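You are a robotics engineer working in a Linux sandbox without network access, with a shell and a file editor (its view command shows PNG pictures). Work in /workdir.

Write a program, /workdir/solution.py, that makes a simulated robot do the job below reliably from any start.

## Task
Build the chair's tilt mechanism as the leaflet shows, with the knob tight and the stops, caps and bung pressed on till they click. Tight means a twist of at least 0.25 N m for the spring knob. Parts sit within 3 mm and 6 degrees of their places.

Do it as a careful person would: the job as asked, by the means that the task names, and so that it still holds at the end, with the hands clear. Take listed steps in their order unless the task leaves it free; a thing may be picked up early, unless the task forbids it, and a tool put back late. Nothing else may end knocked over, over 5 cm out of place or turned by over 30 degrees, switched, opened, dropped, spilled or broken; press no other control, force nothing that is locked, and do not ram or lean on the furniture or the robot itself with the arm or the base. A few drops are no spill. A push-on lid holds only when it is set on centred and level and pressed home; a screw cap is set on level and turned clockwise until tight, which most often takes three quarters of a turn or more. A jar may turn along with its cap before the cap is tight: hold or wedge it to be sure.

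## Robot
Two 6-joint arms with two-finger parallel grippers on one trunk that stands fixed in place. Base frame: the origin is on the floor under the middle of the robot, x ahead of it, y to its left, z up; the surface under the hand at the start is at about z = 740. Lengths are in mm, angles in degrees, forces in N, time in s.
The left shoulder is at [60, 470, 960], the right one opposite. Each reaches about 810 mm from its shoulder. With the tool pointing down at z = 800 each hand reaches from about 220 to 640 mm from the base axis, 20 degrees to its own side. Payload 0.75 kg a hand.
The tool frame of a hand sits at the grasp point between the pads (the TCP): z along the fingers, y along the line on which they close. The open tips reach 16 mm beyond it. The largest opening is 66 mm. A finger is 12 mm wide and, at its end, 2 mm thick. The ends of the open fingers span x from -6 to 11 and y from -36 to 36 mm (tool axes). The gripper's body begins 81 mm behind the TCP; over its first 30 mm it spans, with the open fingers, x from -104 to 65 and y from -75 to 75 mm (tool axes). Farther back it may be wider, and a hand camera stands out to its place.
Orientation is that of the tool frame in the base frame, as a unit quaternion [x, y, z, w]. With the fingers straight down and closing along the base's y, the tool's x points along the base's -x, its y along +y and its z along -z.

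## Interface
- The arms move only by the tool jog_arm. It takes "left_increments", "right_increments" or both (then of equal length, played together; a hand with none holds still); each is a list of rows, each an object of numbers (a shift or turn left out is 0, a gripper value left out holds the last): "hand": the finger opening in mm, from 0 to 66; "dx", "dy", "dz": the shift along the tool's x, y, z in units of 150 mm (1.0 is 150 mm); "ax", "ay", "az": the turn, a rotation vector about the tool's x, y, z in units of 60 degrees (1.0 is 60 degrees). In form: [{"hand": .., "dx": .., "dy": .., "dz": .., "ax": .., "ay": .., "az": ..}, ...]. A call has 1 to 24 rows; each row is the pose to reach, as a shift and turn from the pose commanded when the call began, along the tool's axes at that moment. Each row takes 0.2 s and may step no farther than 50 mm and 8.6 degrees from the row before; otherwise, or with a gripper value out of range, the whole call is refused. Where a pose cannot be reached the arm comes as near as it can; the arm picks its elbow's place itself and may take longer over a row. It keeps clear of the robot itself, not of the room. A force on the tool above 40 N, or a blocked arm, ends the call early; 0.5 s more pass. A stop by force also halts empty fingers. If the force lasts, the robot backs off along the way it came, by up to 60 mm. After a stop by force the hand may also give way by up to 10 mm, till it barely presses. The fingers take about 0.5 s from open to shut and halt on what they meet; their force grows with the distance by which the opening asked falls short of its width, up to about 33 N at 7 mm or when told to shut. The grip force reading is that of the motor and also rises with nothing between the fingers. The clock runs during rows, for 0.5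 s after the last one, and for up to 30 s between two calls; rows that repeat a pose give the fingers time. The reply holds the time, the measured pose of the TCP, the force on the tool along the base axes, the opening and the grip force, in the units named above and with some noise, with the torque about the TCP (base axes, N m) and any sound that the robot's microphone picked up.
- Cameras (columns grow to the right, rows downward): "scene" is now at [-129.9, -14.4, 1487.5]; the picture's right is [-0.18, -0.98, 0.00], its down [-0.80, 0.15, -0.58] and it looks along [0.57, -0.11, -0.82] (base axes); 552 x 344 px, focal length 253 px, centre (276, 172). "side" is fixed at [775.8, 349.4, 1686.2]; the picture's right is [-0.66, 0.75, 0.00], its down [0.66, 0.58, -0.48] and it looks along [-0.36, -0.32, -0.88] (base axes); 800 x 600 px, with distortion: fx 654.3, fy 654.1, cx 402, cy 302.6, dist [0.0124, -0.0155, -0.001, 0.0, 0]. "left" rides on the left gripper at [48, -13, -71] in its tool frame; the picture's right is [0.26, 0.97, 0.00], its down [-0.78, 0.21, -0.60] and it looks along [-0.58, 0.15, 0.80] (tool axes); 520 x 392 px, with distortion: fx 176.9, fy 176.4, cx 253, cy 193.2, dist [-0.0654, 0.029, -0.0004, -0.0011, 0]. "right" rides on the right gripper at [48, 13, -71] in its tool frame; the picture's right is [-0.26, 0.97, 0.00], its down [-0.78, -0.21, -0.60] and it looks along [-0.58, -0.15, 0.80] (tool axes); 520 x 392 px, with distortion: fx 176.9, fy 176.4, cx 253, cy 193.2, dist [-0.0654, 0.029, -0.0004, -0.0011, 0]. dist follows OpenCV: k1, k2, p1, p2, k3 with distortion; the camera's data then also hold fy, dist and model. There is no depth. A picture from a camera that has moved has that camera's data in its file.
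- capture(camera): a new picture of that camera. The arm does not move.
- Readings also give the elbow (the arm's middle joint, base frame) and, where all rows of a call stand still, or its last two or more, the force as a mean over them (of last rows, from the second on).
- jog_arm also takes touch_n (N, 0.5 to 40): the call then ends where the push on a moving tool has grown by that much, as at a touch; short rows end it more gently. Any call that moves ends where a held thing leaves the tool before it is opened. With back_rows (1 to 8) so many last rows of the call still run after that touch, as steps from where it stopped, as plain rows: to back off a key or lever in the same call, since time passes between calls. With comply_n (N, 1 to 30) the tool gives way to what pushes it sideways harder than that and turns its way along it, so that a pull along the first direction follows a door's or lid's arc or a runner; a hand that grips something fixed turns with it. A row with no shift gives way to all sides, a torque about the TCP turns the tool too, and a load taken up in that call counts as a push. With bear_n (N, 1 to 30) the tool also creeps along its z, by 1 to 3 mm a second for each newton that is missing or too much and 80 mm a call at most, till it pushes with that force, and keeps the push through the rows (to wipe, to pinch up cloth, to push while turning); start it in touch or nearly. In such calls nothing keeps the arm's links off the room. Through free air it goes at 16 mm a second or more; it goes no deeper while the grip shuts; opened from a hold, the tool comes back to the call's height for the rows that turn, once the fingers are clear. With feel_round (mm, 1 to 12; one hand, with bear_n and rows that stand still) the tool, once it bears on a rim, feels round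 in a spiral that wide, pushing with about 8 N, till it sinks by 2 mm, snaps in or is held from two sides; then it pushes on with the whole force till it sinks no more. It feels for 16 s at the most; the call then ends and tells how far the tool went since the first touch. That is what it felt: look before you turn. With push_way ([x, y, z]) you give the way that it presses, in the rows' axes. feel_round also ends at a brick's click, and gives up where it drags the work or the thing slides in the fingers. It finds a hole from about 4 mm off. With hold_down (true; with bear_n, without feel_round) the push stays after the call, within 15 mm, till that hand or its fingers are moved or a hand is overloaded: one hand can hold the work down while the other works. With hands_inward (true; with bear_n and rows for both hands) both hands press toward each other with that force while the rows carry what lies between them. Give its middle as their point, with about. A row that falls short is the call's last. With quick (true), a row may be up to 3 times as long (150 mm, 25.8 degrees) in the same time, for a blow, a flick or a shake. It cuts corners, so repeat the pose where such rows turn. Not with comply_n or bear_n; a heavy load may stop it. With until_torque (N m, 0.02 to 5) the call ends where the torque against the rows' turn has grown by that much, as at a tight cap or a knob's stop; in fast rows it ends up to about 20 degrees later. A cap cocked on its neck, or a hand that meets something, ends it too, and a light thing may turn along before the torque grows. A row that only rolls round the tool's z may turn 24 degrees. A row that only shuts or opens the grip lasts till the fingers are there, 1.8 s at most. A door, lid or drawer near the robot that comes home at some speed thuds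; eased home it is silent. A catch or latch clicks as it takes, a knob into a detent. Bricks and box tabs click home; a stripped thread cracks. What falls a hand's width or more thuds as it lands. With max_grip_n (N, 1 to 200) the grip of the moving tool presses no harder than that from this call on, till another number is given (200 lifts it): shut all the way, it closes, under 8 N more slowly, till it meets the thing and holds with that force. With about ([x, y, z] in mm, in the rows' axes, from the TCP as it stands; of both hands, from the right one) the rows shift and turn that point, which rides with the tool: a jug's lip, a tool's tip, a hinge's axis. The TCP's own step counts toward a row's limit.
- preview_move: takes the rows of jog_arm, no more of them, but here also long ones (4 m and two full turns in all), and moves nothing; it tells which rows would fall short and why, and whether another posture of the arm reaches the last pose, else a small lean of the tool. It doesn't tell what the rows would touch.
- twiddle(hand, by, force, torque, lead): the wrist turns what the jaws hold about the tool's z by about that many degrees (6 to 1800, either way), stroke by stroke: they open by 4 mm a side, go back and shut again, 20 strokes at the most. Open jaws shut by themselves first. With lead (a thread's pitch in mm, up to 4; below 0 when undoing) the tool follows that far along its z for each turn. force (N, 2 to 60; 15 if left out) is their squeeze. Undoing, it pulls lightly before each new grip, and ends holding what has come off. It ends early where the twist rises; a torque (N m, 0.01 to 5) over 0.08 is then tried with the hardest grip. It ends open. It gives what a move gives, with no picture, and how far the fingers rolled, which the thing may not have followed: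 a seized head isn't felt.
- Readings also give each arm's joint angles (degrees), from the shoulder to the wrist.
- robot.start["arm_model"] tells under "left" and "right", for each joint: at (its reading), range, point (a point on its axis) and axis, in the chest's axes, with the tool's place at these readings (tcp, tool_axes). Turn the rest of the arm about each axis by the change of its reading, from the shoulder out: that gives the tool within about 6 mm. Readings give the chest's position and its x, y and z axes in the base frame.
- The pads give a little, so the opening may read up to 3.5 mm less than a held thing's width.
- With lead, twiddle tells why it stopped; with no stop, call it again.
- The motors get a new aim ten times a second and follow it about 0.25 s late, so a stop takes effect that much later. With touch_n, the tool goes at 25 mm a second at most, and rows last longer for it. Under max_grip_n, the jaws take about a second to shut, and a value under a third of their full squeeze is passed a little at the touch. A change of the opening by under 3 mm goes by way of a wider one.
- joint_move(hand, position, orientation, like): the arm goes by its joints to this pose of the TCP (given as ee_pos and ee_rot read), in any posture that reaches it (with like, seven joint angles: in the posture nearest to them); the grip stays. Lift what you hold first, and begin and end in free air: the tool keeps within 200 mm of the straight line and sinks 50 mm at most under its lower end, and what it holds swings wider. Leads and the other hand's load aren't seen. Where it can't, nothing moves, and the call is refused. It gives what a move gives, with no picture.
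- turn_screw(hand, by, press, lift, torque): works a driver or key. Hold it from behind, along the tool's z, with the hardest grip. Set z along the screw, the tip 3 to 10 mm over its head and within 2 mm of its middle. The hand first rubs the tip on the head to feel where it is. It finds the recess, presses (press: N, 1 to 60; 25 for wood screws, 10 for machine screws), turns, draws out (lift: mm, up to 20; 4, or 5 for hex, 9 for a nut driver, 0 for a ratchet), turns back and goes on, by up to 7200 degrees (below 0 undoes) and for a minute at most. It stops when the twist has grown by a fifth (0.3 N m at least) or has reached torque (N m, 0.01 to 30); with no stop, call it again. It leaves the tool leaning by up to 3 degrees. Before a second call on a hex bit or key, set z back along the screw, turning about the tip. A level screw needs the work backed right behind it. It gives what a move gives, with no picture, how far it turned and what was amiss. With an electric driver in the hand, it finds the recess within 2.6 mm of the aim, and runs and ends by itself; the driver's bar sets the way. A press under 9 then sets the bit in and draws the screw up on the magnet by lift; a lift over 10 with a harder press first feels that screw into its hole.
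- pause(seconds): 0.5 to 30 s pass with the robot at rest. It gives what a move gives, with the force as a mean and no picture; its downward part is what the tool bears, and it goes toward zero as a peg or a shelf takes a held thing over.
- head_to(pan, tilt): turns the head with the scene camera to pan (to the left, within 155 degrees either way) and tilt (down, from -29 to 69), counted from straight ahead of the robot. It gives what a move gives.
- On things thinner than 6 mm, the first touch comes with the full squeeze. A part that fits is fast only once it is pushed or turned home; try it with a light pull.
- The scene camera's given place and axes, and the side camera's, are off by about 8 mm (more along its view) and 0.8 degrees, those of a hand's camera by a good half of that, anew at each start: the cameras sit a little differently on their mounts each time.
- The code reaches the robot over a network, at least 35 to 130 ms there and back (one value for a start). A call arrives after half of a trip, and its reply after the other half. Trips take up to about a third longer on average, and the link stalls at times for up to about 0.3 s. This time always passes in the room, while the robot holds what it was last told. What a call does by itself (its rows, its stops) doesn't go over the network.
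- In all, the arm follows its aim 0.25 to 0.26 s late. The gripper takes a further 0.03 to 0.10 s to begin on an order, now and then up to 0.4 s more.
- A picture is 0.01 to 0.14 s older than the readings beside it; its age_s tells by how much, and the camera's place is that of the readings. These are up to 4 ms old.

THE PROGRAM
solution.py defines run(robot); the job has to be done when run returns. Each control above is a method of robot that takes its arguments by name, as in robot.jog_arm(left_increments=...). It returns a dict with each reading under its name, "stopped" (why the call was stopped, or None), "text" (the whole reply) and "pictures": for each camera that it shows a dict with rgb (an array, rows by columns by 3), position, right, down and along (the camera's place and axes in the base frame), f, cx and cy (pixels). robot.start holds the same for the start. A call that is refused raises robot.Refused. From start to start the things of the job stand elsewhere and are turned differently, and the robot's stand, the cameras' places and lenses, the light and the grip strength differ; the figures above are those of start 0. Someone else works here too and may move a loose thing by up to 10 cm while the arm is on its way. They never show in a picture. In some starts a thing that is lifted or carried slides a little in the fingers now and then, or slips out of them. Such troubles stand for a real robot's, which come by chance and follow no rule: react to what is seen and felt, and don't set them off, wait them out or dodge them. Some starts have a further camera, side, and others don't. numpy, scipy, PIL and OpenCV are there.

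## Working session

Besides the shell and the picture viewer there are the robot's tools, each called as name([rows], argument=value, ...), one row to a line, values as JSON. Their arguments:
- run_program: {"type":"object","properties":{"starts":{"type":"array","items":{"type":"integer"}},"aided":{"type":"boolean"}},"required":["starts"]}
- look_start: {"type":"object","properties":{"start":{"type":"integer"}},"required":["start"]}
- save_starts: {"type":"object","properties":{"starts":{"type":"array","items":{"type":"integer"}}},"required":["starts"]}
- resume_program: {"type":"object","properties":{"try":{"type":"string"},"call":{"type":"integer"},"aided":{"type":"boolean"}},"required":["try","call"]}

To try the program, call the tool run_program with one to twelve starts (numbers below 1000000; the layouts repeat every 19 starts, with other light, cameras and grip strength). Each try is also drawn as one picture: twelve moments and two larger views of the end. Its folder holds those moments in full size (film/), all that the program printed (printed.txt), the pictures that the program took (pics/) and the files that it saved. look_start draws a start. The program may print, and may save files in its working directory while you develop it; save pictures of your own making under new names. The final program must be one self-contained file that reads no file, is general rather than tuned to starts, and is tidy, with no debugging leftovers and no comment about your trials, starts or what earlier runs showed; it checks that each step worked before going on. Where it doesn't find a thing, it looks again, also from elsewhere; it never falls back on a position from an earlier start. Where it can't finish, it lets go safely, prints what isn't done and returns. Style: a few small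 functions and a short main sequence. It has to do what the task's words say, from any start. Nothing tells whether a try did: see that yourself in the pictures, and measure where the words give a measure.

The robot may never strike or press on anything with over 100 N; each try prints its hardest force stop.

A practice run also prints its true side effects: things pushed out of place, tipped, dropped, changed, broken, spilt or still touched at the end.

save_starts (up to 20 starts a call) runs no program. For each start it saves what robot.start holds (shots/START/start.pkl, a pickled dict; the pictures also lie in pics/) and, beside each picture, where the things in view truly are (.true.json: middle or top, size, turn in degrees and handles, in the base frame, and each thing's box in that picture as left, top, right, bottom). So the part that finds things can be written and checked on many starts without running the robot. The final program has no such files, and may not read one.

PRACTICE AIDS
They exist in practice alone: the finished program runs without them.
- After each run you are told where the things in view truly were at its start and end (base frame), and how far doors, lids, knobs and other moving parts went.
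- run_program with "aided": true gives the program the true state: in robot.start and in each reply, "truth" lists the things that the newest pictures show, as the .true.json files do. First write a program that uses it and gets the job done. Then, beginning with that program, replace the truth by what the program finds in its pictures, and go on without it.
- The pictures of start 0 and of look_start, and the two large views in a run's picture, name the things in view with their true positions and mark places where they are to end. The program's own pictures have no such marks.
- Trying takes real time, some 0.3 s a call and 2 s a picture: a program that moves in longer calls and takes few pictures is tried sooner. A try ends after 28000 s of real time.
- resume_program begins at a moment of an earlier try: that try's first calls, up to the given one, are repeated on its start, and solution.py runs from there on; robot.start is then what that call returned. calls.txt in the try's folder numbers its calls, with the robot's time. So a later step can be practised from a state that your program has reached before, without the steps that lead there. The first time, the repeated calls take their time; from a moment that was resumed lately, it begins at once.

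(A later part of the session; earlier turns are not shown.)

```bash
cd /workdir; cat src/parts.py src/arm.py
```

```text
from edge import *

TABLE, TRAY, CRADLE = 740.0, 752.0, 776.0
PEGS = [(-19, -72, 0), (19, -72, 0), (12, 90, 0)]
PIVOT, STUD = np.array([0, -10, 30.0]), np.array([0, 46, 0.0])


def plate_model():
    solids = [box((-75, 75), (-110, 110), (0, 4), "dark"), Rod(4.8, 4, 58, "veil", STUD),
              Rod(5, 58, 91, "steel", STUD), Rod((5, 4), 91, 92, "steel", STUD)]
    solids += [Rod(4, 0, 4, None, (x, y, 0)) for x in (-60, 60) for y in (-95, 95)]
    solids += [Rod(2.5, 11.5, 11.8, "steel", peg) for peg in PEGS]
    for x in (-1, 1):
        solids += [box((31.3 * x, 45.1 * x), (-26, 6), (4, 19), "dark"),
                   Rod(16, 31.3 * x, 45.1 * x, "dark", PIVOT, X), Rod(8.3, 31.3 * x, 45.1 * x, None, PIVOT, X)]
    return solids


def rocker_model():
    return [box((-30, 30), (-76, -12.4), (-14, 14), "steel"), box((-26, 26), (-12.4, 110), (-14, -7), "steel"),
            Rod(13.8, -30, 30, "steel", axis=X), Rod(18, 14, 36, "steel", (0, -51, 0)),
            Rod(14, 14, 36, None, (0, -51, 0)), Rod(5.8, -14, -7, None, (0, 56, 0)),
            box((-30, 30), (-56, -48), (-4, 4), None), Rod(5.2, -30, 30, None, axis=X)]


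def cap_model(radius, height, bore, paint):
    return [Rod((radius - 0.7, radius), 0, 0.7, paint), Rod(radius, 0.7, height - 0.9, paint),
            Rod((radius, radius - 0.9), height - 0.9, height, paint), Rod(bore, 0, height - 4, None)]


def finger_model(side, paint):
    wedge = [(x, y, 16) for x in (8.5, -1.6) for y in (0, 0.3)] + grid((19.9, -17.4), (3.9, 21.4), (-36,)).tolist()
    root = [(x, y, z) for y in (4, 24.5) for x, z in ((20, -36), (-17.4, -36), (27, -56), (21, -80), (-22, -80), (-22, -52))]
    return [Block(np.multiply(wedge, (1, side, 1)), paint), Block(np.multiply(root, (1, side, 1)), "veil"),
            Rod(13.5, 4.5 * side, 24.5 * side, "veil", (14.8, 0, -51.2), Y)]


MODELS = {
    "plate": plate_model(),
    "rocker": rocker_model(),
    "stop": cap_model(8.6, 12, 2.6, "yellow"),
    "bush": [Rod((7.1, 7.85), 0, 1, "white"), Rod(7.85, 1, 14, "white"), Rod(11.85, 14, 22, "white"), Rod(5.2, 0, 22, None)],
    "pin": [Rod((3.4, 4.9), 0, 3, "brass"), Rod(4.9, 3, 122, "brass"), Rod(9.55, 122, 137, "brass")],
    "pin cap": cap_model(10.1, 18, 5.2, "red"),
    "lever": [Rod((2.6, 3.6), 0, 2, "steel"), Rod(3.6, 2, 152, "steel"), Rod(6.5, 73, 77, "steel"),
              box((-6, 6), (-15.3, 15.3), (151, 198), "dark")],
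    "lever cap": cap_model(8.1, 18, 3.8, "blue"),
    "seat": [Rod(18.4, 0, 6.5, "brass"), Rod(10.2, 6.5, 12, "brass"), Rod(5.5, 0, 12, None)],
    "spring": [Rod(15.5, 0, 44, "green"), Rod(11.9, 0, 44, None)],
    "washer": [Rod(18.2, 0, 5, "white"), Rod(5.8, 0, 5, None)],
    "knob": [Rod(20, 0, 14, "dark"), Rod(23.6, 14, 31, "dark"), Rod((23.6, 21.6), 31, 33, "dark")],
    "bung": [Rod(13.7, 0, 13, "orange"), Rod(18, 13, 25, "orange")],
}
FINGERS = {side: finger_model(side, "veil") for side in (-1, 1)}
RAIL = ([box((-40, 40), (8, 30), (5, 10), "veil")], np.eye(4))


def corners(name):
    return np.vstack([apply(s.place, s.corners) for s in MODELS[name] if s.paint])


def middle(name):
    return (corners(name).min(0) + corners(name).max(0)) / 2


def skin(name):
    """Points all over the part."""
    return np.vstack([apply(s.place, s.edges(1000 * X, 8)[:, :3]) for s in MODELS[name] if s.paint])


def shell(low, high, step):
    """Points on the walls between two level rectangles, each given as (x from, x to, y from, y to, z)."""
    points = []
    for x0, x1, y0, y1, z in np.linspace(low, high, int(abs(high[4] - low[4]) / step) + 2):
        xs, ys = (np.linspace(a, b, int(abs(b - a) / step) + 2) for a, b in ((x0, x1), (y0, y1)))
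        points += [grid(xs, (y0, y1), (z,)), grid((x0, x1), ys, (z,))]
    return np.unique(np.vstack(points), axis=0)


FINGER_SHELL = np.vstack([shell((-1.6, 8.5, 0, 2, 16), (-17.4, 20, 3.9, 21.4, -36), 4),
                          shell((-22, 28, 4, 24.5, -42), (-22, 28, 4, 24.5, -80), 7)])
BODY_SHELL = np.vstack([shell((-35, 35, -75, 75, -81), (-35, 35, -75, 75, -150), 14),
                        shell((-104, -35, -25, 25, -103), (-104, -35, -25, 25, -150), 14),
                        shell((30, 66, -35, 35, -66), (30, 66, -35, 35, -110), 12)])


def hand_model(opening):
    fingers = [Block(s.corners + side * opening / 2 * Y, "veil") for side in (-1, 1) for s in FINGERS[side][:2]]
    return fingers + [box((-35, 35), (-75, 75), (-210, -81), "veil"), box((-104, -35), (-25, 25), (-150, -103), "veil"),
                      box((30, 66), (-35, 35), (-110, -66), "veil")]


def hand_shell(opening):
    finger = FINGER_SHELL + Y * opening / 2
    return np.vstack([finger, finger * (1, -1, 1), BODY_SHELL])


class Kind:
    """How a part is handled. It goes in along its -z, with the end at its origin first.

    spot: where the pads take it; width: its width there; beyond: how far the tips pass that spot;
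    entry: how far from its place it first meets the work; force: the hardest push that it may need;
    leans: the angles between tool and part for fitting it, the best one first; tilts: how it can rest;
    support: what the other hand does meanwhile; spins: the turns about its z that leave it the same, if it is
    not round; stage: how far from its place a rod is taken anew, and where; bore: the radius of a blind hole.
    """

    def __init__(self, spot, width, beyond, entry, force, leans, tilts, support=None, spins=None, stage=None, bore=0):
        self.spot, self.width, self.beyond, self.entry, self.force = np.array(spot, float), width, beyond, entry, force
        self.leans, self.tilts, self.support, self.spins, self.stage, self.bore = leans, tilts, support, spins, stage, bore


DOWN, LEVEL = (15, 0, 5, 10, 20, 25, 30, 35), (-55, -45, -50, -60, -65)
KINDS = {
    "stop": Kind((0, 0, 8), 17, 4.5, 8, 20, DOWN, (0, 90), bore=2.6),
    "rocker": Kind((0, -51, 27), 36, 9, 76, 8, DOWN, (0,), spins=(0,)),
    "bush": Kind((0, 0, 21), 23.7, 4, 13.5, 8, LEVEL, (0, 82, 180), "brace"),
    "pin": Kind((0, 0, 80), 10, 5, 122, 8, (-50, *LEVEL), (88,), "back", stage=(54, 132)),
    "pin cap": Kind((0, 0, 13), 20, 3, 15, 18, LEVEL, (0, 90), "back", bore=5.2),
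    "lever": Kind((0, 0, 55), 7, 5, 74.5, 8, (-50, *LEVEL), (89,), "brace", spins=(0, 180), stage=(32, 90)),
    "lever cap": Kind((0, 0, 13), 16, 2, 14.5, 18, LEVEL, (0, 90), "back", bore=3.8),
    "seat": Kind((0, 0, 4.5), 37, 3, 69, 6, DOWN, (0, 180)),
    "spring": Kind((0, 0, 30), 31, 10, 62.5, 6, DOWN, (0, 90)),
    "washer": Kind((0, 0, 3), 36.4, 3.5, 18.5, 6, DOWN, (0,)),
    "knob": Kind((0, 0, 24), 47, 9, 14, 4, (0,), (0, 89, 180)),
    "bung": Kind((0, 0, 20), 36, 4.5, 13, 20, DOWN, (0, 65, 180)),
}


def sideways(x, y, side):
    return pose((x, y, PIVOT[2]), frame(side * X, Z))


STEPS = [("stop", pose(np.add(peg, 4 * Z))) for peg in PEGS] + [
    ("rocker", pose(PIVOT)),
    ("bush", sideways(31.1, PIVOT[1], 1)),
    ("bush", sideways(-31.1, PIVOT[1], -1)),
    ("pin", sideways(-69, PIVOT[1], 1)),
    ("pin cap", sideways(-53.1, PIVOT[1], -1)),
    ("lever", sideways(44.5, -62, -1)),
    ("lever cap", sideways(30, -62, 1)),
    ("seat", pose(STUD + 23 * Z)),
    ("spring", pose(STUD + 29.5 * Z)),
    ("washer", pose(STUD + 73.5 * Z)),
    ("knob", pose(STUD + 78.5 * Z)),
    ("bung", pose(PIVOT + (0, -51, 23))),
]
from parts import *
def say(*a): #dbg
    with open("out.txt", "a") as f: print(*a, file=f) #dbg
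from scipy.optimize import least_squares

JOINTS = [0, 1, 3, 4, 5, 6]
PLAY = np.array([0.26, 0.68, 0.42, 0.1, 0.1, 0.2])
SAFE = 910.0
SAG = np.array([0, 0.55, 0, 0, 0, 0])
STIFFNESS = np.array([78, 190, 212, 44, 66, 25.0])


class Trouble(Exception):
    """Something did not go as planned."""


def gap_between(A, B):
    """Shift and turn from A to B along the base axes."""
    return np.r_[B[:3, 3] - A[:3, 3], Rotation.from_matrix(B[:3, :3] @ A[:3, :3].T).as_rotvec(degrees=True)]


def between(A, B, share):
    d = gap_between(A, B) * share
    return pose(A[:3, 3] + d[:3], to_pose(d)[:3, :3] @ A[:3, :3])


class Chain:
    """An arm's kinematics; joint angles are in degrees."""

    def __init__(self, start, hand):
        model, chest = start["arm_model"][hand], np.array(start["chest position"])
        self.at, self.range = np.array(model["at"])[JOINTS], np.array(model["range"])[JOINTS]
        self.points, self.axes = np.array(model["point"])[JOINTS] + chest, unit(np.array(model["axis"])[JOINTS])
        self.tool = pose(model["tcp"] + chest, Rotation.from_matrix(np.transpose(model["tool_axes"])).as_matrix())

    def place(self, q):
        """The tool's pose, and how it changes with each joint."""
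        turns = Rotation.from_rotvec(self.axes * (q - self.at)[:, None], degrees=True).as_matrix()
        R, p, axes, points = np.eye(3), np.zeros(3), np.zeros((6, 3)), np.zeros((6, 3))
        for k, (step, axis, point) in enumerate(zip(turns, self.axes, self.points)):
            axes[k], points[k] = R @ axis, R @ point + p
            R, p = R @ step, p + R @ (point - step @ point)
        T = pose(p, R) @ self.tool
        return T, np.vstack([np.radians(np.cross(axes, T[:3, 3] - points)).T, axes.T])

    def solve(self, T, q):
        """The joint angles near q that give the pose T, or None."""
        q = np.array(q, float)
        for _ in range(30):
            now, J = self.place(q)
            miss = gap_between(now, T)
            if np.abs(miss).max() < 0.005:
                inside = np.all((q > self.range[:, 0] + 3) & (q < self.range[:, 1] - 3))
                return q if inside else None
            step = np.linalg.solve(J.T @ J + 1e-4 * np.eye(6), J.T @ miss)
            q += step * min(1, 25 / np.abs(step).max())
        return None

    def posture(self, T):
        """Joint angles for the pose T with the elbow up and the wrist bent down, or None."""
        upper, fore, hand = (np.linalg.norm(b - a) for a, b in ((self.points[1], self.points[2]),
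                             (self.points[2], self.points[4]), (self.points[4], self.tool[:3, 3])))
        wrist = T[:3, 3] - hand * T[:3, 2] - self.points[1]
        far = np.linalg.norm(wrist)
        if not 150 < far < upper + fore - 5:
            return None
        slope = np.degrees(np.arccos(wrist[2] / far))
        lift = np.degrees(np.arccos((upper ** 2 + far ** 2 - fore ** 2) / (2 * upper * far)))
        drop = np.degrees(np.arccos((fore ** 2 + far ** 2 - upper ** 2) / (2 * fore * far)))
        shoulder = slope - lift - np.degrees(np.arccos(unit(self.points[2] - self.points[1])[2])) + self.at[1]
        q = np.array([np.degrees(np.arctan2(wrist[1], wrist[0])) * self.axes[0, 2], shoulder, slope + drop - shoulder, 0, 0, 0])
        straight, J = self.place(q)
        F = frame(J[3:, 3], np.cross(J[3:, 4], J[3:, 3]))
        q[3:] = Rotation.from_matrix(F.T @ T[:3, :3] @ straight[:3, :3].T @ F).as_euler("ZYZ", degrees=True)
        q[5] *= np.sign(J[3:, 3] @ J[3:, 5])
        return self.solve(T, q) if q[4] > 12 and abs(q[3]) < 135 else None


def tool_axes(heading, pitch):
    """Fingers that close level, the camera's side toward the heading, and the tips swung that way by pitch."""
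    return turn(Z, heading) @ turn(Y, -pitch) @ np.diag([1.0, -1, -1])


class Arm:
    """One arm with its hand camera. Poses are true ones, as far as the readings' errors are known."""

    def __init__(self, robot, hand):
        self.robot, self.hand, self.side = robot, hand, 1 if hand == "left" else -1
        self.chain = Chain(robot.start, hand)
        self.read(robot.start)
        self.mount = inv(self.chain.place(self.q)[0]) @ View(robot.start["pictures"][hand]).place
        self.aim, self.error, self.white, self.busy = self.q + SAG, np.zeros(9), np.ones(3), None

    def read(self, reply):
        self.reply, self.gap = reply, reply[self.hand + "_finger_gap"]
        q = np.array(reply[self.hand + "_joint angles"])[JOINTS]
        told = pose(reply[self.hand + "_ee_pos"], Rotation.from_quat(reply[self.hand + "_ee_rot"]).as_matrix())
        now, J = self.chain.place(q)
        self.q = q + np.linalg.solve(J.T @ J + 0.3 * np.eye(6), J.T @ gap_between(now, told))

    def true(self, q=None, error=None):
        q, error = self.q if q is None else q, self.error if error is None else error
        return pose(error[6:]) @ self.chain.place(q + error[:6])[0]

    def solve(self, T, near):
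        q = self.chain.solve(pose(-self.error[6:]) @ T, near + self.error[:6])
        return None if q is None else q - self.error[:6]

    def reach(self, T):
        q = self.solve(T, self.q)
        if q is None:
            raise Trouble("a pose is out of reach")
        return q

    def posture(self, T):
        q = self.chain.posture(pose(-self.error[6:]) @ T)
        return None if q is None else q - self.error[:6]

    def jog(self, aims, grip=None, **options):
        """Commands these joint angles, one row each; tells whether they ran through without a stop on torque."""
        back = inv(self.chain.place(self.aim)[0])
        rows = [to_vector(back @ self.chain.place(q)[0]) / (150, 150, 150, 60, 60, 60) for q in aims]
        rows = [dict(zip(("dx", "dy", "dz", "ax", "ay", "az"), map(float, row))) for row in rows]
        if grip is not None:
            rows[0]["hand"] = float(grip)
        self.read(self.robot.jog_arm(**{self.hand + "_increments": rows}, **options))
        self.aim = self.q + SAG if self.reply["stopped"] else np.array(aims[-1])
        if self.reply["stopped"] and not (options and "torque" in self.reply["stopped"]):
            raise Trouble("the %s arm was stopped: %s" % (self.hand, self.reply["stopped"]))
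        return not self.reply["stopped"]

    def follow(self, path, grip=None, trust=0.7):
        """Runs along joint angles, leading each joint by its friction, and learns from where it ends."""
        aims, last, lead = [], self.q, self.aim - self.q - SAG
        for q in path:
            moves = np.clip((np.abs(q - last) - 0.02) / 0.06, 0, 1)
            lead = moves * np.sign(q - last) * PLAY + (1 - moves) * np.clip(lead, -PLAY, PLAY)
            aims.append(q + SAG + lead)
            last = q
        aims = self.subdivide([self.aim] + aims)
        for k in range(0, len(aims), 20):
            rows = aims[k:k + 20]
            self.jog(rows + rows[-1:] * (k + 20 >= len(aims)), grip)
        self.aim = self.aim + trust * (self.q - path[-1])

    def subdivide(self, aims):
        out = []
        for a, b in zip(aims, aims[1:]):
            d = gap_between(self.chain.place(a)[0], self.chain.place(b)[0])
            n = int(max(np.linalg.norm(d[:3]) / 44, np.linalg.norm(d[3:]) / 7.6, np.abs(b - a).max() / 12)) + 1
            out += [a + (b - a) * (k + 1) / n for k in range(n)]
        return out

    def line(self, T, step):
        """Joint angles along the straight way to T, as far as the arm can go, and whether that is all the way."""
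        path, A = [self.q], self.true()
        d = gap_between(A, T)
        n = int(max(np.linalg.norm(d[:3]) / step, np.linalg.norm(d[3:]) / 6)) + 1
        for k in range(n):
            q = self.solve(between(A, T, (k + 1) / n), path[-1])
            if q is None or np.abs(q - path[-1]).max() > 45:
                break
            path.append(q)
        return path, len(path) > n

    def move(self, T, grip=None, within=None, step=30.0, trust=0.7):
        """Goes straight to T, and corrects until it is within so many mm."""
        for _ in range(5):
            path, whole = self.line(T, step)
            if not whole:
                raise Trouble("a pose is out of reach")
            self.follow(path[1:], grip, trust)
            if within is None or np.linalg.norm(gap_between(self.true(), T) * (1, 1, 1, 0.5, 0.5, 0.5)) < within:
                break

    def retreat(self, shift):
        """Goes off by this shift, and upward where the arm cannot."""
        T = pose(shift) @ self.true()
        path = self.line(T, 10)[0]
        self.follow(path + self.climb(path[-1], T[2, 3])[1:])

    def land(self, T, way, at=(0, 0, 0), first=()):
        """Comes up to T along the way, each joint from one side, till this point of the tool lands well."""
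        q = self.reach(T)
        back = self.reach(pose(-4 * way) @ T) - q
        back = np.sign(back) * np.maximum(np.abs(back), 0.3)
        for _ in range(4):
            self.follow([*first, q + back, q + back, q + back / 2, q])
            miss, first = apply(self.true(), at) - apply(T, at), ()
            say('  land', miss)
            if np.linalg.norm(miss - way * (miss @ way) / 2) < 1:
                break

    def roll(self, by, step, **options):
        """Turns the last joint alone."""
        shares = np.linspace(0, by, int(abs(by) / step) + 2)[1:]
        return self.jog([self.aim + (0, 0, 0, 0, 0, share) for share in shares], **options)

    def travel(self, T, grip=None, height=SAFE):
        """Goes up, over by its joints, and down to T."""
        end = self.posture(T)
        if end is None:
            raise Trouble("a pose is out of reach")
        rise, sink = self.climb(self.q, height), self.climb(end, height)
        over = np.linspace(rise[-1], sink[-1], int(np.abs(rise[-1] - sink[-1]).max() / 6) + 2)[1:]
        for q in over[:-1]:
            while self.true(q)[2, 3] < height - 15:
                q[1] -= 1
        self.follow(rise[1:] + list(over) + sink[-2::-1], grip)

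    def climb(self, q, height):
        """Joint angles from q up to a height: straight as far as the arm reaches, then by the shoulder."""
        path = [q]
        while self.true(path[-1])[2, 3] < height - 1:
            T = self.true(path[-1])
            q = self.solve(pose(Z * min(30, height - T[2, 3])) @ T, path[-1])
            smooth = q is not None and np.abs(q - path[-1]).max() < 20
            path.append(q if smooth else path[-1] - (0, 2.5, 0, 0, 0, 0))
        return path

    def push(self, force, q, at=(0, 0, 10), way=None, steps=3):
        """Leans the soft joints beyond the angles q so far that a point of the tool pushes with this force.

        Each joint is also led by its friction, for a move along the way.
        """
        T, J = self.chain.place(q)
        levers = np.degrees(J[:3]) + np.cross(J[3:].T, T[:3, :3] @ at).T
        lean = np.degrees(levers.T @ force / 1000 / STIFFNESS)
        rates = np.linalg.solve(J.T @ J + 1e-3 * np.eye(6), J[:3].T @ unit(force if way is None else way))
        aim = q + SAG + lean + PLAY * np.clip(rates / 0.015, -1, 1)
        self.jog(self.subdivide(list(np.linspace(self.aim, aim, steps + 1))) + [aim])

    def relax(self):
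        self.push(np.zeros(3), self.q, steps=2)

    def grip(self, opening):
        self.jog([self.aim], opening)

    def look(self):
        """A picture, with the joint angles and the opening that go with it."""
        view = View(self.robot.capture(camera=self.hand)["pictures"][self.hand])
        view.q, view.gap = self.q, self.gap
        return self.situate(view)

    def situate(self, view):
        view.place, view.white, view.maps = self.true(view.q) @ self.mount, self.white, {}
        view.veils = [(FINGERS[s], inv(self.mount) @ pose(Y * s * view.gap / 2)) for s in (-1, 1)] + [RAIL]
        return view

    def outward(self, spot):
        return heading_of(spot - self.chain.points[1])

    def distance(self, spots):
        """How far the spots are from the shoulder, seen from above."""
        return np.linalg.norm(spots[..., :2] - self.chain.points[1, :2], axis=-1)

    def viewpoint(self, spot, heading, pitch, distance):
        """The tool pose from which the camera has the spot ahead of the fingers."""
        R = tool_axes(heading, pitch)
        return pose(spot - R @ (self.mount[:3, 3] + Z * distance), R)

    def park(self, grip=None):
        T = pose((360, 400 * self.side, 960), tool_axes(-120 * self.side, 0))
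        if grip is not None or np.linalg.norm(gap_between(T, self.true())) > 30:
            self.travel(T, grip)

    def fit_mount(self, views):
        """Finds how the camera sits on the hand from the outlines of the fingers."""
        fingers = {s: finger_model(s, "finger") for s in (-1, 1)}
        shifts, score = grid(*[np.arange(-13.5, 14, 1.5)] * 3), 0
        for view in views[:3]:
            for s in (-1, 1):
                T = inv(self.mount) @ pose(Y * s * view.gap / 2)
                moves = np.tile(T, (len(shifts), 1, 1))
                moves[:, :3, 3] -= shifts @ T[:3, :3].T
                score = score + scan(view, (fingers[s], T), [], moves, 2.5)
        first, nominal = shifts[np.argmax(score)], self.mount

        def mount(x):
            return pose(x[:3]) @ nominal @ to_pose(np.r_[0, 0, 0, x[3:]])

        def finger(view, s):
            return lambda x: inv(mount(x)) @ pose(Y * s * view.gap / 2)

        scenes = [(v, fingers[s], finger(v, s), lambda x, v=v, s=s: [(FINGERS[-s], finger(v, -s)(x))])
                  for v in views for s in (-1, 1)]
        x = fit(scenes, (8, 8, 8, 0.3, 0.3, 0.3), (5, 3, 2, 2), np.r_[first, 0, 0, 0], 1.5)[0]
        self.mount = mount(x)
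```

```bash
cd /workdir; cat src/survey.py src/find.py src/plan.py
```

```text
from dbg import *

CELL = 2.5
FLOOR = np.stack(np.meshgrid(np.arange(150, 820, CELL), np.arange(-720, 720, CELL), indexing="ij"), -1)


def paints_in(view, bodies):
    """The paint that every fourth pixel shows of these bodies."""
    h, w = view.rgb.shape[:2]
    pixels = grid(np.arange(1.5, h, 4), np.arange(1.5, w, 4))[:, ::-1]
    return cast(bodies, view.rays(pixels))[1].reshape(-1, (w + 2) // 4)


def enlarge(view, mask):
    """A coarse mask at the size of the picture, shrunk from its edges."""
    return cv2.resize(cv2.erode(mask.astype(np.float32), np.ones((3, 3))), view.rgb.shape[1::-1])


def overhead(view, image, z):
    """The image as it lies on the level z, and how well each cell of that level is seen."""
    if "clear" not in view.maps:
        view.maps["clear"] = enlarge(view, paints_in(view, view.veils) == "")
    if z not in view.maps:
        P = apply(inv(view.place), np.dstack([FLOOR, np.full(FLOOR.shape[:2], z)]))
        uv = view.pixels(P).astype(np.float32)
        weight = sample(view.maps["clear"], uv) * view.inside(uv) * (P[..., 2] > 0)
        view.maps[z] = uv, (weight * (250 / np.linalg.norm(P, axis=2)) ** 3).astype(np.float32)
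    uv, weight = view.maps[z]
    return sample(image, uv), weight


def find_plate(view):
    """The plate's pose as the head sees it, but for half a turn."""
    dark, seen = overhead(view, look_of(view, "dark"), TABLE)
    dark = np.where(seen > 0, np.tanh(2 * (dark - np.percentile(dark[seen > 0], 40)) - 1), 0).astype(np.float32)
    cells, best = grid(*[np.arange(-64, 65) * CELL] * 2), (-np.inf,)
    for yaw in range(0, 180, 4):
        out = (np.abs(cells @ turn(Z, yaw)[:2, :2]) - (75, 110)).max(1).reshape(129, 129)
        inner, rim = (out < -2), (out > 2) & (out < 16)
        score = cv2.filter2D(dark, -1, (inner / inner.sum() - rim / rim.sum()).astype(np.float32))
        best = max(best, (score.max(), *FLOOR.reshape(-1, 2)[score.argmax()], yaw))
    return flat(*best[1:], TABLE)


def plate_in(view, guess, doubt):
    """The plate's pose in the camera from a guess in the room that may be so many mm off, and the share that fits."""
    T, plate = inv(view.place) @ guess, MODELS["plate"]
    if doubt:
        steps = np.arange(-doubt, doubt + 0.1, 4.0)
        moves = T @ np.array([flat(*g) for g in grid(steps, steps, np.arange(-12, 13, 3))])
        T = moves[np.argmax(scan(view, (plate, T), view.veils, moves, 5, 9))]
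    spread, reaches = ((10, 10, 10, 3, 3, 3), (16, 10, 6, 4, 3, 2)) if doubt else ((4, 4, 4, 1.5, 1.5, 1.5), (10, 6, 4, 3, 2))
    x, _, ((good, count),) = fit([(view, plate, lambda x: T @ to_pose(x), lambda x: view.veils)], spread, reaches)
    return T @ to_pose(x), good / max(count, 60)


def stud_score(view, T):
    steel, rest = ([s for s in MODELS["plate"] if (s.paint == "steel") == want] for want in (True, False))
    return scan(view, (steel, T), view.veils + [(rest, T)], T[None], 1.5, 2)[0]


def fit_errors(arms, sights, plate):
    """Finds the errors of both arms' readings from their sights of the plate; returns its pose."""
    def misses(x):
        at = flat(*x[18:], TABLE)
        out = [to_vector(inv(seen) @ inv(arm.true(q, x[9 * arms.index(arm):][:9]) @ arm.mount) @ at) * (1, 1, 1, 3, 3, 3)
               for arm, q, seen in sights]
        return np.r_[np.ravel(out), x[:18] / np.tile((1, 1, 1, 4, 4, 4, 8, 8, 8), 2)]

    found = least_squares(misses, np.r_[arms[0].error, arms[1].error, plate[:2, 3], heading_of(plate[:, 0])], loss="soft_l1")
    for k, arm in enumerate(arms):
        arm.error = found.x[9 * k:][:9]
    say('   errors', np.abs(found.fun[:-18].reshape(-1, 6)).mean(0), np.abs(found.fun[:-18].reshape(-1, 6)).max(0))
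    return flat(*found.x[18:], TABLE)


def tour(arm, spot):
    """Pictures of the spot from all round."""
    views, back = [], arm.outward(spot) + 180
    for turned, pitch, distance in ((50, -25, 230), (0, -40, 220), (-40, -25, 230), (-70, 0, 230),
                                    (-110, 35, 210), (-130, 20, 210), (-130, 45, 220)):
        for more, nearer in ((0, 0), (10, 0), (20, 0), (20, 40), (20, 80), (20, 120)):
            at = spot + nearer * turn(Z, back) @ X
            T = arm.viewpoint(at, back - turned * arm.side, pitch + (more if abs(turned) > 90 else -more), distance)
            T[2, 3] = max(T[2, 3], 875)
            if arm.posture(T) is not None:
                arm.travel(T, 10 if len(views) == 2 else 66, 875)
                views.append(arm.look())
                break
    return views


def sweep(arm):
    """Pictures of the table on the arm's side."""
    views = []
    for x, y, heading, pitch in ((500, 240, -120, 30), (550, 260, -90, 10), (540, 340, -30, 30), (460, 390, -30, 30),
                                 (420, 340, -90, 30), (370, 390, -90, -5)):
        arm.travel(pose((x, y * arm.side, 940), tool_axes(heading * arm.side, pitch)), 66)
        views.append(arm.look())
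    arm.park()
    return views


def calibrate(robot, arms):
    """Looks round, and finds the plate and the errors of the arms. Returns the plate's pose and the pictures."""
    for arm in arms:
        arm.park(66)
    robot.head_to(pan=0, tilt=52)
    plate = find_plate(View(robot.capture(camera="scene")["pictures"]["scene"]))
    tours, found = [(tour(arm, plate[:3, 3] + 20 * Z), sweep(arm)) for arm in arms], []
    for arm, (near, far) in zip(arms, tours):
        arm.white = colour_cast(near + far)
        arm.fit_mount([arm.situate(view) for view in near + far[:2]])
        found += [(arm, view, plate_in(arm.situate(view), plate, 56)[0]) for view in near]
    half = max((flat(0, 0, 0), flat(0, 0, 180)), key=lambda H: sum(stud_score(view, T @ H) for _, view, T in found))
    fits, plate = [(arm, view, *plate_in(view, view.place @ T @ half, 0)) for arm, view, T in found], plate @ half
    for least in (0.75, 0.7):
        sights = [(arm, view.q, T) for arm, view, T, share in fits if share > least]
        say(' '.join('%d' % (100 * f[-1]) for f in fits))
        if min(sum(sight[0] is arm for sight in sights) for arm in arms) < 3:
            raise Trouble("the plate was not found")
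        plate = fit_errors(arms, sights, plate)
        fits = [(arm, view, *plate_in(arm.situate(view), plate, 0)) for arm, view, _ in found]
    if np.median([f[-1] for f in fits]) < 0.6:
        raise Trouble("the plate did not lie still")
    return plate, [arm.situate(view) for arm, (near, far) in zip(arms, tours) for view in near + far]
from survey import *

TRAYS = {1: (334, 228), -1: (316, 210)}
HOMES = {"rocker": 774, "lever": CRADLE, "pin": CRADLE, "bush": CRADLE, "pin cap": CRADLE, "lever cap": CRADLE,
         "seat": 760, "washer": 762}


def mosaic(views, images, z):
    """The views' images, laid together on the level z."""
    layers = [overhead(view, image, z) for view, image in zip(views, images)]
    return sum(image * weight for image, weight in layers) / (sum(weight for _, weight in layers) + np.float32(1e-3))


def match(image, shape, rim):
    """How much higher the image is within the shape than just round it, wherever the shape is put."""
    shape = np.pad(shape, rim + 1)
    far = cv2.distanceTransform(1 - shape, cv2.DIST_L2, 5)
    ring = (far > 1) & (far <= rim + 1)
    return cv2.filter2D(image, -1, (shape / shape.sum() - ring / ring.sum()).astype(np.float32))


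def footprint(solids, T):
    polygons = [apply(T @ s.place, s.corners)[:, 1::-1] / CELL for s in solids]
    n = int(np.abs(np.vstack(polygons)).max()) + 1
    shape = np.zeros((2 * n + 1,) * 2, np.uint8)
    for points in polygons:
        cv2.fillConvexPoly(shape, cv2.convexHull(np.round((points + n) * 8).astype(np.int32)), 1, shift=3)
    return shape


class Tray:
    def __init__(self, views, side):
        self.side, self.half = side, np.divide(TRAYS[side], 2)
        self.solids = [box(self.half[0] * np.array((-1, 1)), self.half[1] * np.array((-1, 1)), (0, TRAY - TABLE), "wood")]
        wood, best = mosaic(views, [look_of(v, "wood").clip(0, 0.2) for v in views], TRAY), (-np.inf,)
        for yaw in range(-25, 26):
            score = match(wood, footprint(self.solids, flat(0, 0, yaw)), 6) * (FLOOR[..., 1] * side > 0)
            best = max(best, (score.max(), *FLOOR.reshape(-1, 2)[score.argmax()], yaw))
        self.place = flat(*best[1:], TABLE)

    def outside(self, points):
        """How far the points lie beyond the tray's rim."""
        return (np.abs((points[..., :2] - self.place[:2, 3]) @ self.place[:2, :2]) - self.half).max(-1)


class Table:
    """The table's near edge and the two trays."""

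    def __init__(self, views):
        self.trays = [Tray(views, side) for side in (1, -1)]
        self.bodies = [(tray.solids, tray.place) for tray in self.trays]
        bare = np.all([tray.outside(FLOOR) > 0 for tray in self.trays], axis=0) & (np.abs(FLOOR[..., 1]) < 450)
        self.edge = FLOOR[0, 0, 0]
        light = mosaic(views, [self.excess(view, "white", []) for view in views], TABLE)
        rows = np.array([np.median(row[cells]) for row, cells in zip(light, bare)])[:bare.sum(1).clip(345).argmin() + 4]
        self.edge = FLOOR[np.argmax(np.cumsum(-0.15 - rows.clip(-0.3, 0))), 0, 0]

    def excess(self, view, paint, known):
        """How much more each pixel looks like the paint than is usual on the surface behind it."""
        if ("ground", self.edge) not in view.maps:
            top = [box((self.edge, 900), (-660, 660), (TABLE - 1, TABLE), "table")]
            ground = paints_in(view, view.seen(self.bodies + known + [(top, np.eye(4))]))
            grounds = ("table", "wood", "dark")
            view.maps["ground", self.edge] = ([enlarge(view, ground != p) < 0.5 for p in grounds],
                                              enlarge(view, np.isin(ground, grounds)) > 0.5)
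        look, (surfaces, shown) = look_of(view, paint), view.maps["ground", self.edge]
        usual = np.max([np.where(pixels, np.median(look[pixels]) if pixels.any() else 0, -9) for pixels in surfaces], axis=0)
        return np.where(shown, look - usual, 0).astype(np.float32)

    def suits(self, tray, points):
        """Where a part may rest on this tray, or on the table if there is none."""
        if tray:
            return tray.outside(points) < 8
        return np.all([t.outside(points) > -8 for t in self.trays], axis=0) & (points[..., 0] > self.edge)


def resting(name, tilt, yaw):
    """The part's pose on the level zero with its middle over the origin; when it lies, it points along the yaw."""
    R = turn(Z, yaw) @ turn(Y, -tilt)
    return pose((*(R @ -middle(name))[:2], -(corners(name) @ R[2]).min()), R)


def homes(name, trays):
    """The ways in which the part may lie on its stand, each with its tray."""
    turns = [tray.place[:3, :3] @ (frame(tray.side * Y, Z) if HOMES[name] == CRADLE else np.eye(3)) for tray in trays]
    return [(pose((*(R @ -middle(name))[:2], HOMES[name]), R), tray) for R, tray in zip(turns, trays)]


def rests(name, trays):
    """The ways in which the part may lie about, each with the tray that it needs, if any."""
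    step = 8 if np.ptp(corners(name), axis=0).max() > 100 else 30
    return [(pose((TRAY if tray else TABLE) * Z) @ resting(name, tilt, yaw), tray) for tilt in KINDS[name].tilts
            for yaw in range(0, 180 if tilt == 90 else 360 if tilt % 180 or step < 30 else 1, step) for tray in (None, *trays)]


def likely_spots(name, views, ways, table, taken, count):
    """The spots at which the pictures look most like the part."""
    best, maps = np.zeros(FLOOR.shape[:2]), {}
    for way in ways:
        z, score = 6 * round(apply(way[0], middle(name))[2] / 6), 0
        for paint in {s.paint for s in MODELS[name]} - {None}:
            if (paint, z) not in maps:
                maps[paint, z] = mosaic(views, [table.excess(view, paint, taken[:1]) for view in views], z)
            score = score + match(maps[paint, z], footprint([s for s in MODELS[name] if s.paint == paint], way[0]), 3)
        best = np.maximum(best, score * table.suits(way[1], FLOOR))
    spots = []
    while len(spots) < count and best.max() > 0.03:
        spot = FLOOR.reshape(-1, 2)[best.argmax()]
        best[np.linalg.norm(FLOOR - spot, axis=2) < 22] = 0
        if all(clearance(np.c_[np.tile(spot, (7, 1)), np.linspace(748, 784, 7)], body) > 2 for body in taken):
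            spots.append(spot)
    return spots


def best_views(views, point, count):
    """The views that have the point nearest and in the clear."""
    cell = tuple(np.clip(np.round((point[:2] - FLOOR[0, 0]) / CELL), 0, np.subtract(FLOOR.shape[:2], 1)).astype(int))
    weights = [overhead(view, view.rgb[:1, :1], 6 * round(point[2] / 6))[1][cell] for view in views]
    return [views[k] for k in np.argsort(weights)[::-1][:count] if weights[k] > 0.15 * max(weights)]


def likeness(name, place, views, bodies, moves=np.eye(4)[None], width=1.5):
    """How much the pictures look like the part at this place, after each of these moves in the room."""
    return np.mean([scan(v, (MODELS[name], inv(v.place) @ place), v.seen(bodies), inv(v.place) @ moves @ place, width, 2.5)
                    for v in views], axis=0)


def shifts(reach, step=1.5):
    return np.array([pose((x, y, 0)) for x, y in grid(*[np.arange(-reach, reach + 0.1, step)] * 2)])


def adjust(name, guess, views, bodies, spread, about=None, reaches=(6, 4, 3, 2)):
    """The part's pose from a guess whose spread is given along the axes of the pose 'about'."""
    about = pose(apply(guess, middle(name))) if about is None else about

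    def where(x):
        return about @ to_pose(x) @ inv(about) @ guess

    scenes = [(v, MODELS[name], lambda x, v=v: inv(v.place) @ where(x), lambda x, o=v.seen(bodies): o) for v in views]
    x, _, counts = fit(scenes, spread, reaches, None, 1.5, name == "rocker")
    adjust.last = x, np.sum(counts, axis=0) #dbg
    return where(x)


def identify(name, spot, views, ways, table, bodies, reach):
    """How much the pictures look like the part near the spot, and how it lies there."""
    ways = [pose((*spot, 0)) @ way[0] for way in ways if table.suits(way[1], spot)]
    views = best_views(views, apply(ways[0], middle(name)), 3) if ways else []
    if not views:
        return 0, None
    moves = shifts(reach)
    scores = [likeness(name, T, views, bodies, moves, 2) for T in ways]
    found = [moves[scores[k].argmax()] @ ways[k] for k in np.argsort(np.max(scores, axis=1))[::-1][:3]]
    sway = 12 if min(abs(tray.outside(spot)) for tray in table.trays) < KINDS[name].width / 2 + 5 else 2
    found = [adjust(name, T, views, bodies, (4, 4, 3, sway, sway, 8), reaches=(5, 4, 3, 2, 2)) for T in found]
    return max(((likeness(name, T, views, bodies)[0] + 0.03 * (T[2, 2] > 0.95), T) for T in found), key=lambda f: f[0])


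def detect(name, views, ways, table, taken, count):
    """The likeliest poses of the part in the pictures, best first."""
    spots = likely_spots(name, views, ways, table, taken, count)
    found = [identify(name, spot, views, ways, table, table.bodies + taken, 7.5) for spot in spots]
    say('detect', name, *['%.2f(%d %d)' % (s, *T[:2, 3]) for s, T in found if s])
    return [T for score, T in sorted(found, key=lambda f: -f[0]) if score > 0.3]


def bore_seen(name, place, views):
    """Above zero if the pictures show the part's blind hole at the end where it should be and not at the other."""
    size, total = corners(name).max(0), 0
    disc = np.array([(x, y, 0) for x, y in grid(*[np.linspace(-0.7, 0.7, 15) * size[0]] * 2) if np.hypot(x, y) < 0.7 * size[0]])
    for view in views:
        T = inv(view.place) @ place
        for sign, points in ((1, disc), (-1, disc + size[2] * Z)):
            dark = sample(look_of(view, "dark"), view.pixels(apply(T, points))[None])[0]
            inner = np.linalg.norm(disc, axis=1) < 0.45 * size[0]
            facing = sign * unit(apply(T, points.mean(0))) @ T[:3, 2]
            total += sign * max(facing - 0.15, 0) * (dark[inner].max() - np.percentile(dark, 30) - 0.25)
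    return total
from find import *

GROUND = ([box((0, 1200), (-900, 900), (TABLE - 30, TABLE), "")], np.eye(4))


class Part:
    """A part with its pose, if it was found; sure tells whether that pose can be gone by."""

    def __init__(self, name, place, sure=False):
        self.name, self.kind, self.place, self.sure = name, KINDS[name], place, sure

    def middle(self):
        return apply(self.place, middle(self.name))


class Plan:
    """An arm, its grasp in the part's frame, and the pose that it brings the part to."""

    def __init__(self, cost, arm, grasp, goal):
        self.cost, self.arm, self.grasp, self.goal = cost, arm, grasp, goal


def grasp(name, spin, lean, short=0):
    """The tool's pose in the part's frame. The knob is held on the wrist's axis, the others between the tips."""
    kind = KINDS[name]
    return pose(kind.spot, tool_axes(spin, lean)) @ pose((0 if name == "knob" else -3.3, 0, kind.beyond - 16 - short))


def strain(arm, T):
    """How awkward a pose is for the arm; infinite if it is out of reach."""
    q = arm.posture(T)
    if q is None:
        return np.inf
    return np.sum(np.maximum((30 - q[4], abs(q[3]) - 70, abs(q[5]) - 150, 50 - q[2], q[1] - 56), 0) / (12, 30, 12, 10, 2))


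def crowding(T, opening, bodies):
    """How near the hand comes to the bodies; infinite if it meets one."""
    points = apply(T, hand_shell(opening))
    gaps = np.array([clearance(points, body) for body in bodies])
    return np.inf if gaps.min() < -0.5 else np.sum(6 * np.exp(-gaps / 3.5))


def ways_to_hold(arm, name, place, opening, bodies, clear_of, leans):
    """For each (spin, lean) with which the arm can hold the part there and get clear: its cost, and how short it must be."""
    kind, ways = KINDS[name], {}
    bodies = [b for b in bodies if clearance(apply(place, kind.spot)[None], b, 190) < 190]
    first = 0 if kind.spins or abs(place[2, 2]) > 0.999 else heading_of(place[2])
    for spin in (0, 180) if kind.spins else first + np.arange(0, 360, 15):
        for lean in leans:
            T = place @ grasp(name, spin, lean)
            cost = 8 * abs(T[2, 1]) + strain(arm, T) if T[2, 2] < -0.55 and abs(T[2, 1]) < 0.55 else np.inf
            cost += strain(arm, clear_of(T)) if cost < np.inf else 0
            for short in np.arange(0, kind.beyond, 2) if cost < np.inf else ():
                crowd = crowding(T @ pose(-short * Z), opening, bodies)
                if crowd < np.inf:
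                    ways[spin, lean] = cost + crowd + short, short
                    break
    return ways


def pairings(arm, part, goal, rise, bodies, leans, slack):
    """All ways to take the part and have it at the goal, where it may be askew by the slack."""
    kind = part.kind
    puts = ways_to_hold(arm, part.name, goal, kind.width + 8, bodies, lambda T: pose(rise) @ T, leans)
    picks = ways_to_hold(arm, part.name, part.place, min(kind.width + 12, 66), bodies, lambda T: T @ pose(-60 * Z),
                         {wrapped(lean + more) for _, lean in puts for more in range(-slack, slack + 1, 5)})
    return [(a + b + abs(wrapped(lean - lean2)) / 8, spin, lean, max(short, short2), spin2, lean2)
            for (spin, lean), (a, short) in picks.items() for (spin2, lean2), (b, short2) in puts.items()
            if abs(wrapped(lean - lean2)) <= slack and (not kind.spins or (spin2 - spin) % 360 in kind.spins)]


def plan_fitting(arm, part, goal, bodies):
    """The best way to take the part and fit it with this arm, or None."""
    kind = part.kind
    out = kind.stage[0] if kind.stage else 0
    ways = pairings(arm, part, goal @ pose(out * Z), (kind.entry + 12 - out) * goal[:3, 2], bodies, set(kind.leans), 0)
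    if not ways:
        return None
    cost, spin, lean, short, spin2, _ = min((way[0] + abs(way[2] - kind.leans[0]) / 12, *way[1:]) for way in ways)
    return Plan(cost, arm, grasp(part.name, spin, lean, short), goal @ flat(0, 0, spin2 - spin))


def plan_laying(arm, part, rest, bodies):
    """The best way to take the part and let it come to this rest, or None."""
    ways = pairings(arm, part, rest, 45 * Z, bodies, range(-180, 180, 10), 20)
    if not ways:
        return None
    cost, spin, lean, short, spin2, lean2 = min(ways)
    G, points = grasp(part.name, spin, lean, short), corners(part.name)
    goal = rest @ grasp(part.name, spin2, lean2, short) @ inv(G)
    return Plan(cost, arm, G, pose((apply(rest, points)[:, 2].min() - apply(goal, points)[:, 2].min()) * Z) @ goal)


def fingertip_pose(point, heading, pitch):
    return pose(point, tool_axes(heading, pitch)) @ pose((-3.3, 0, -16))
```

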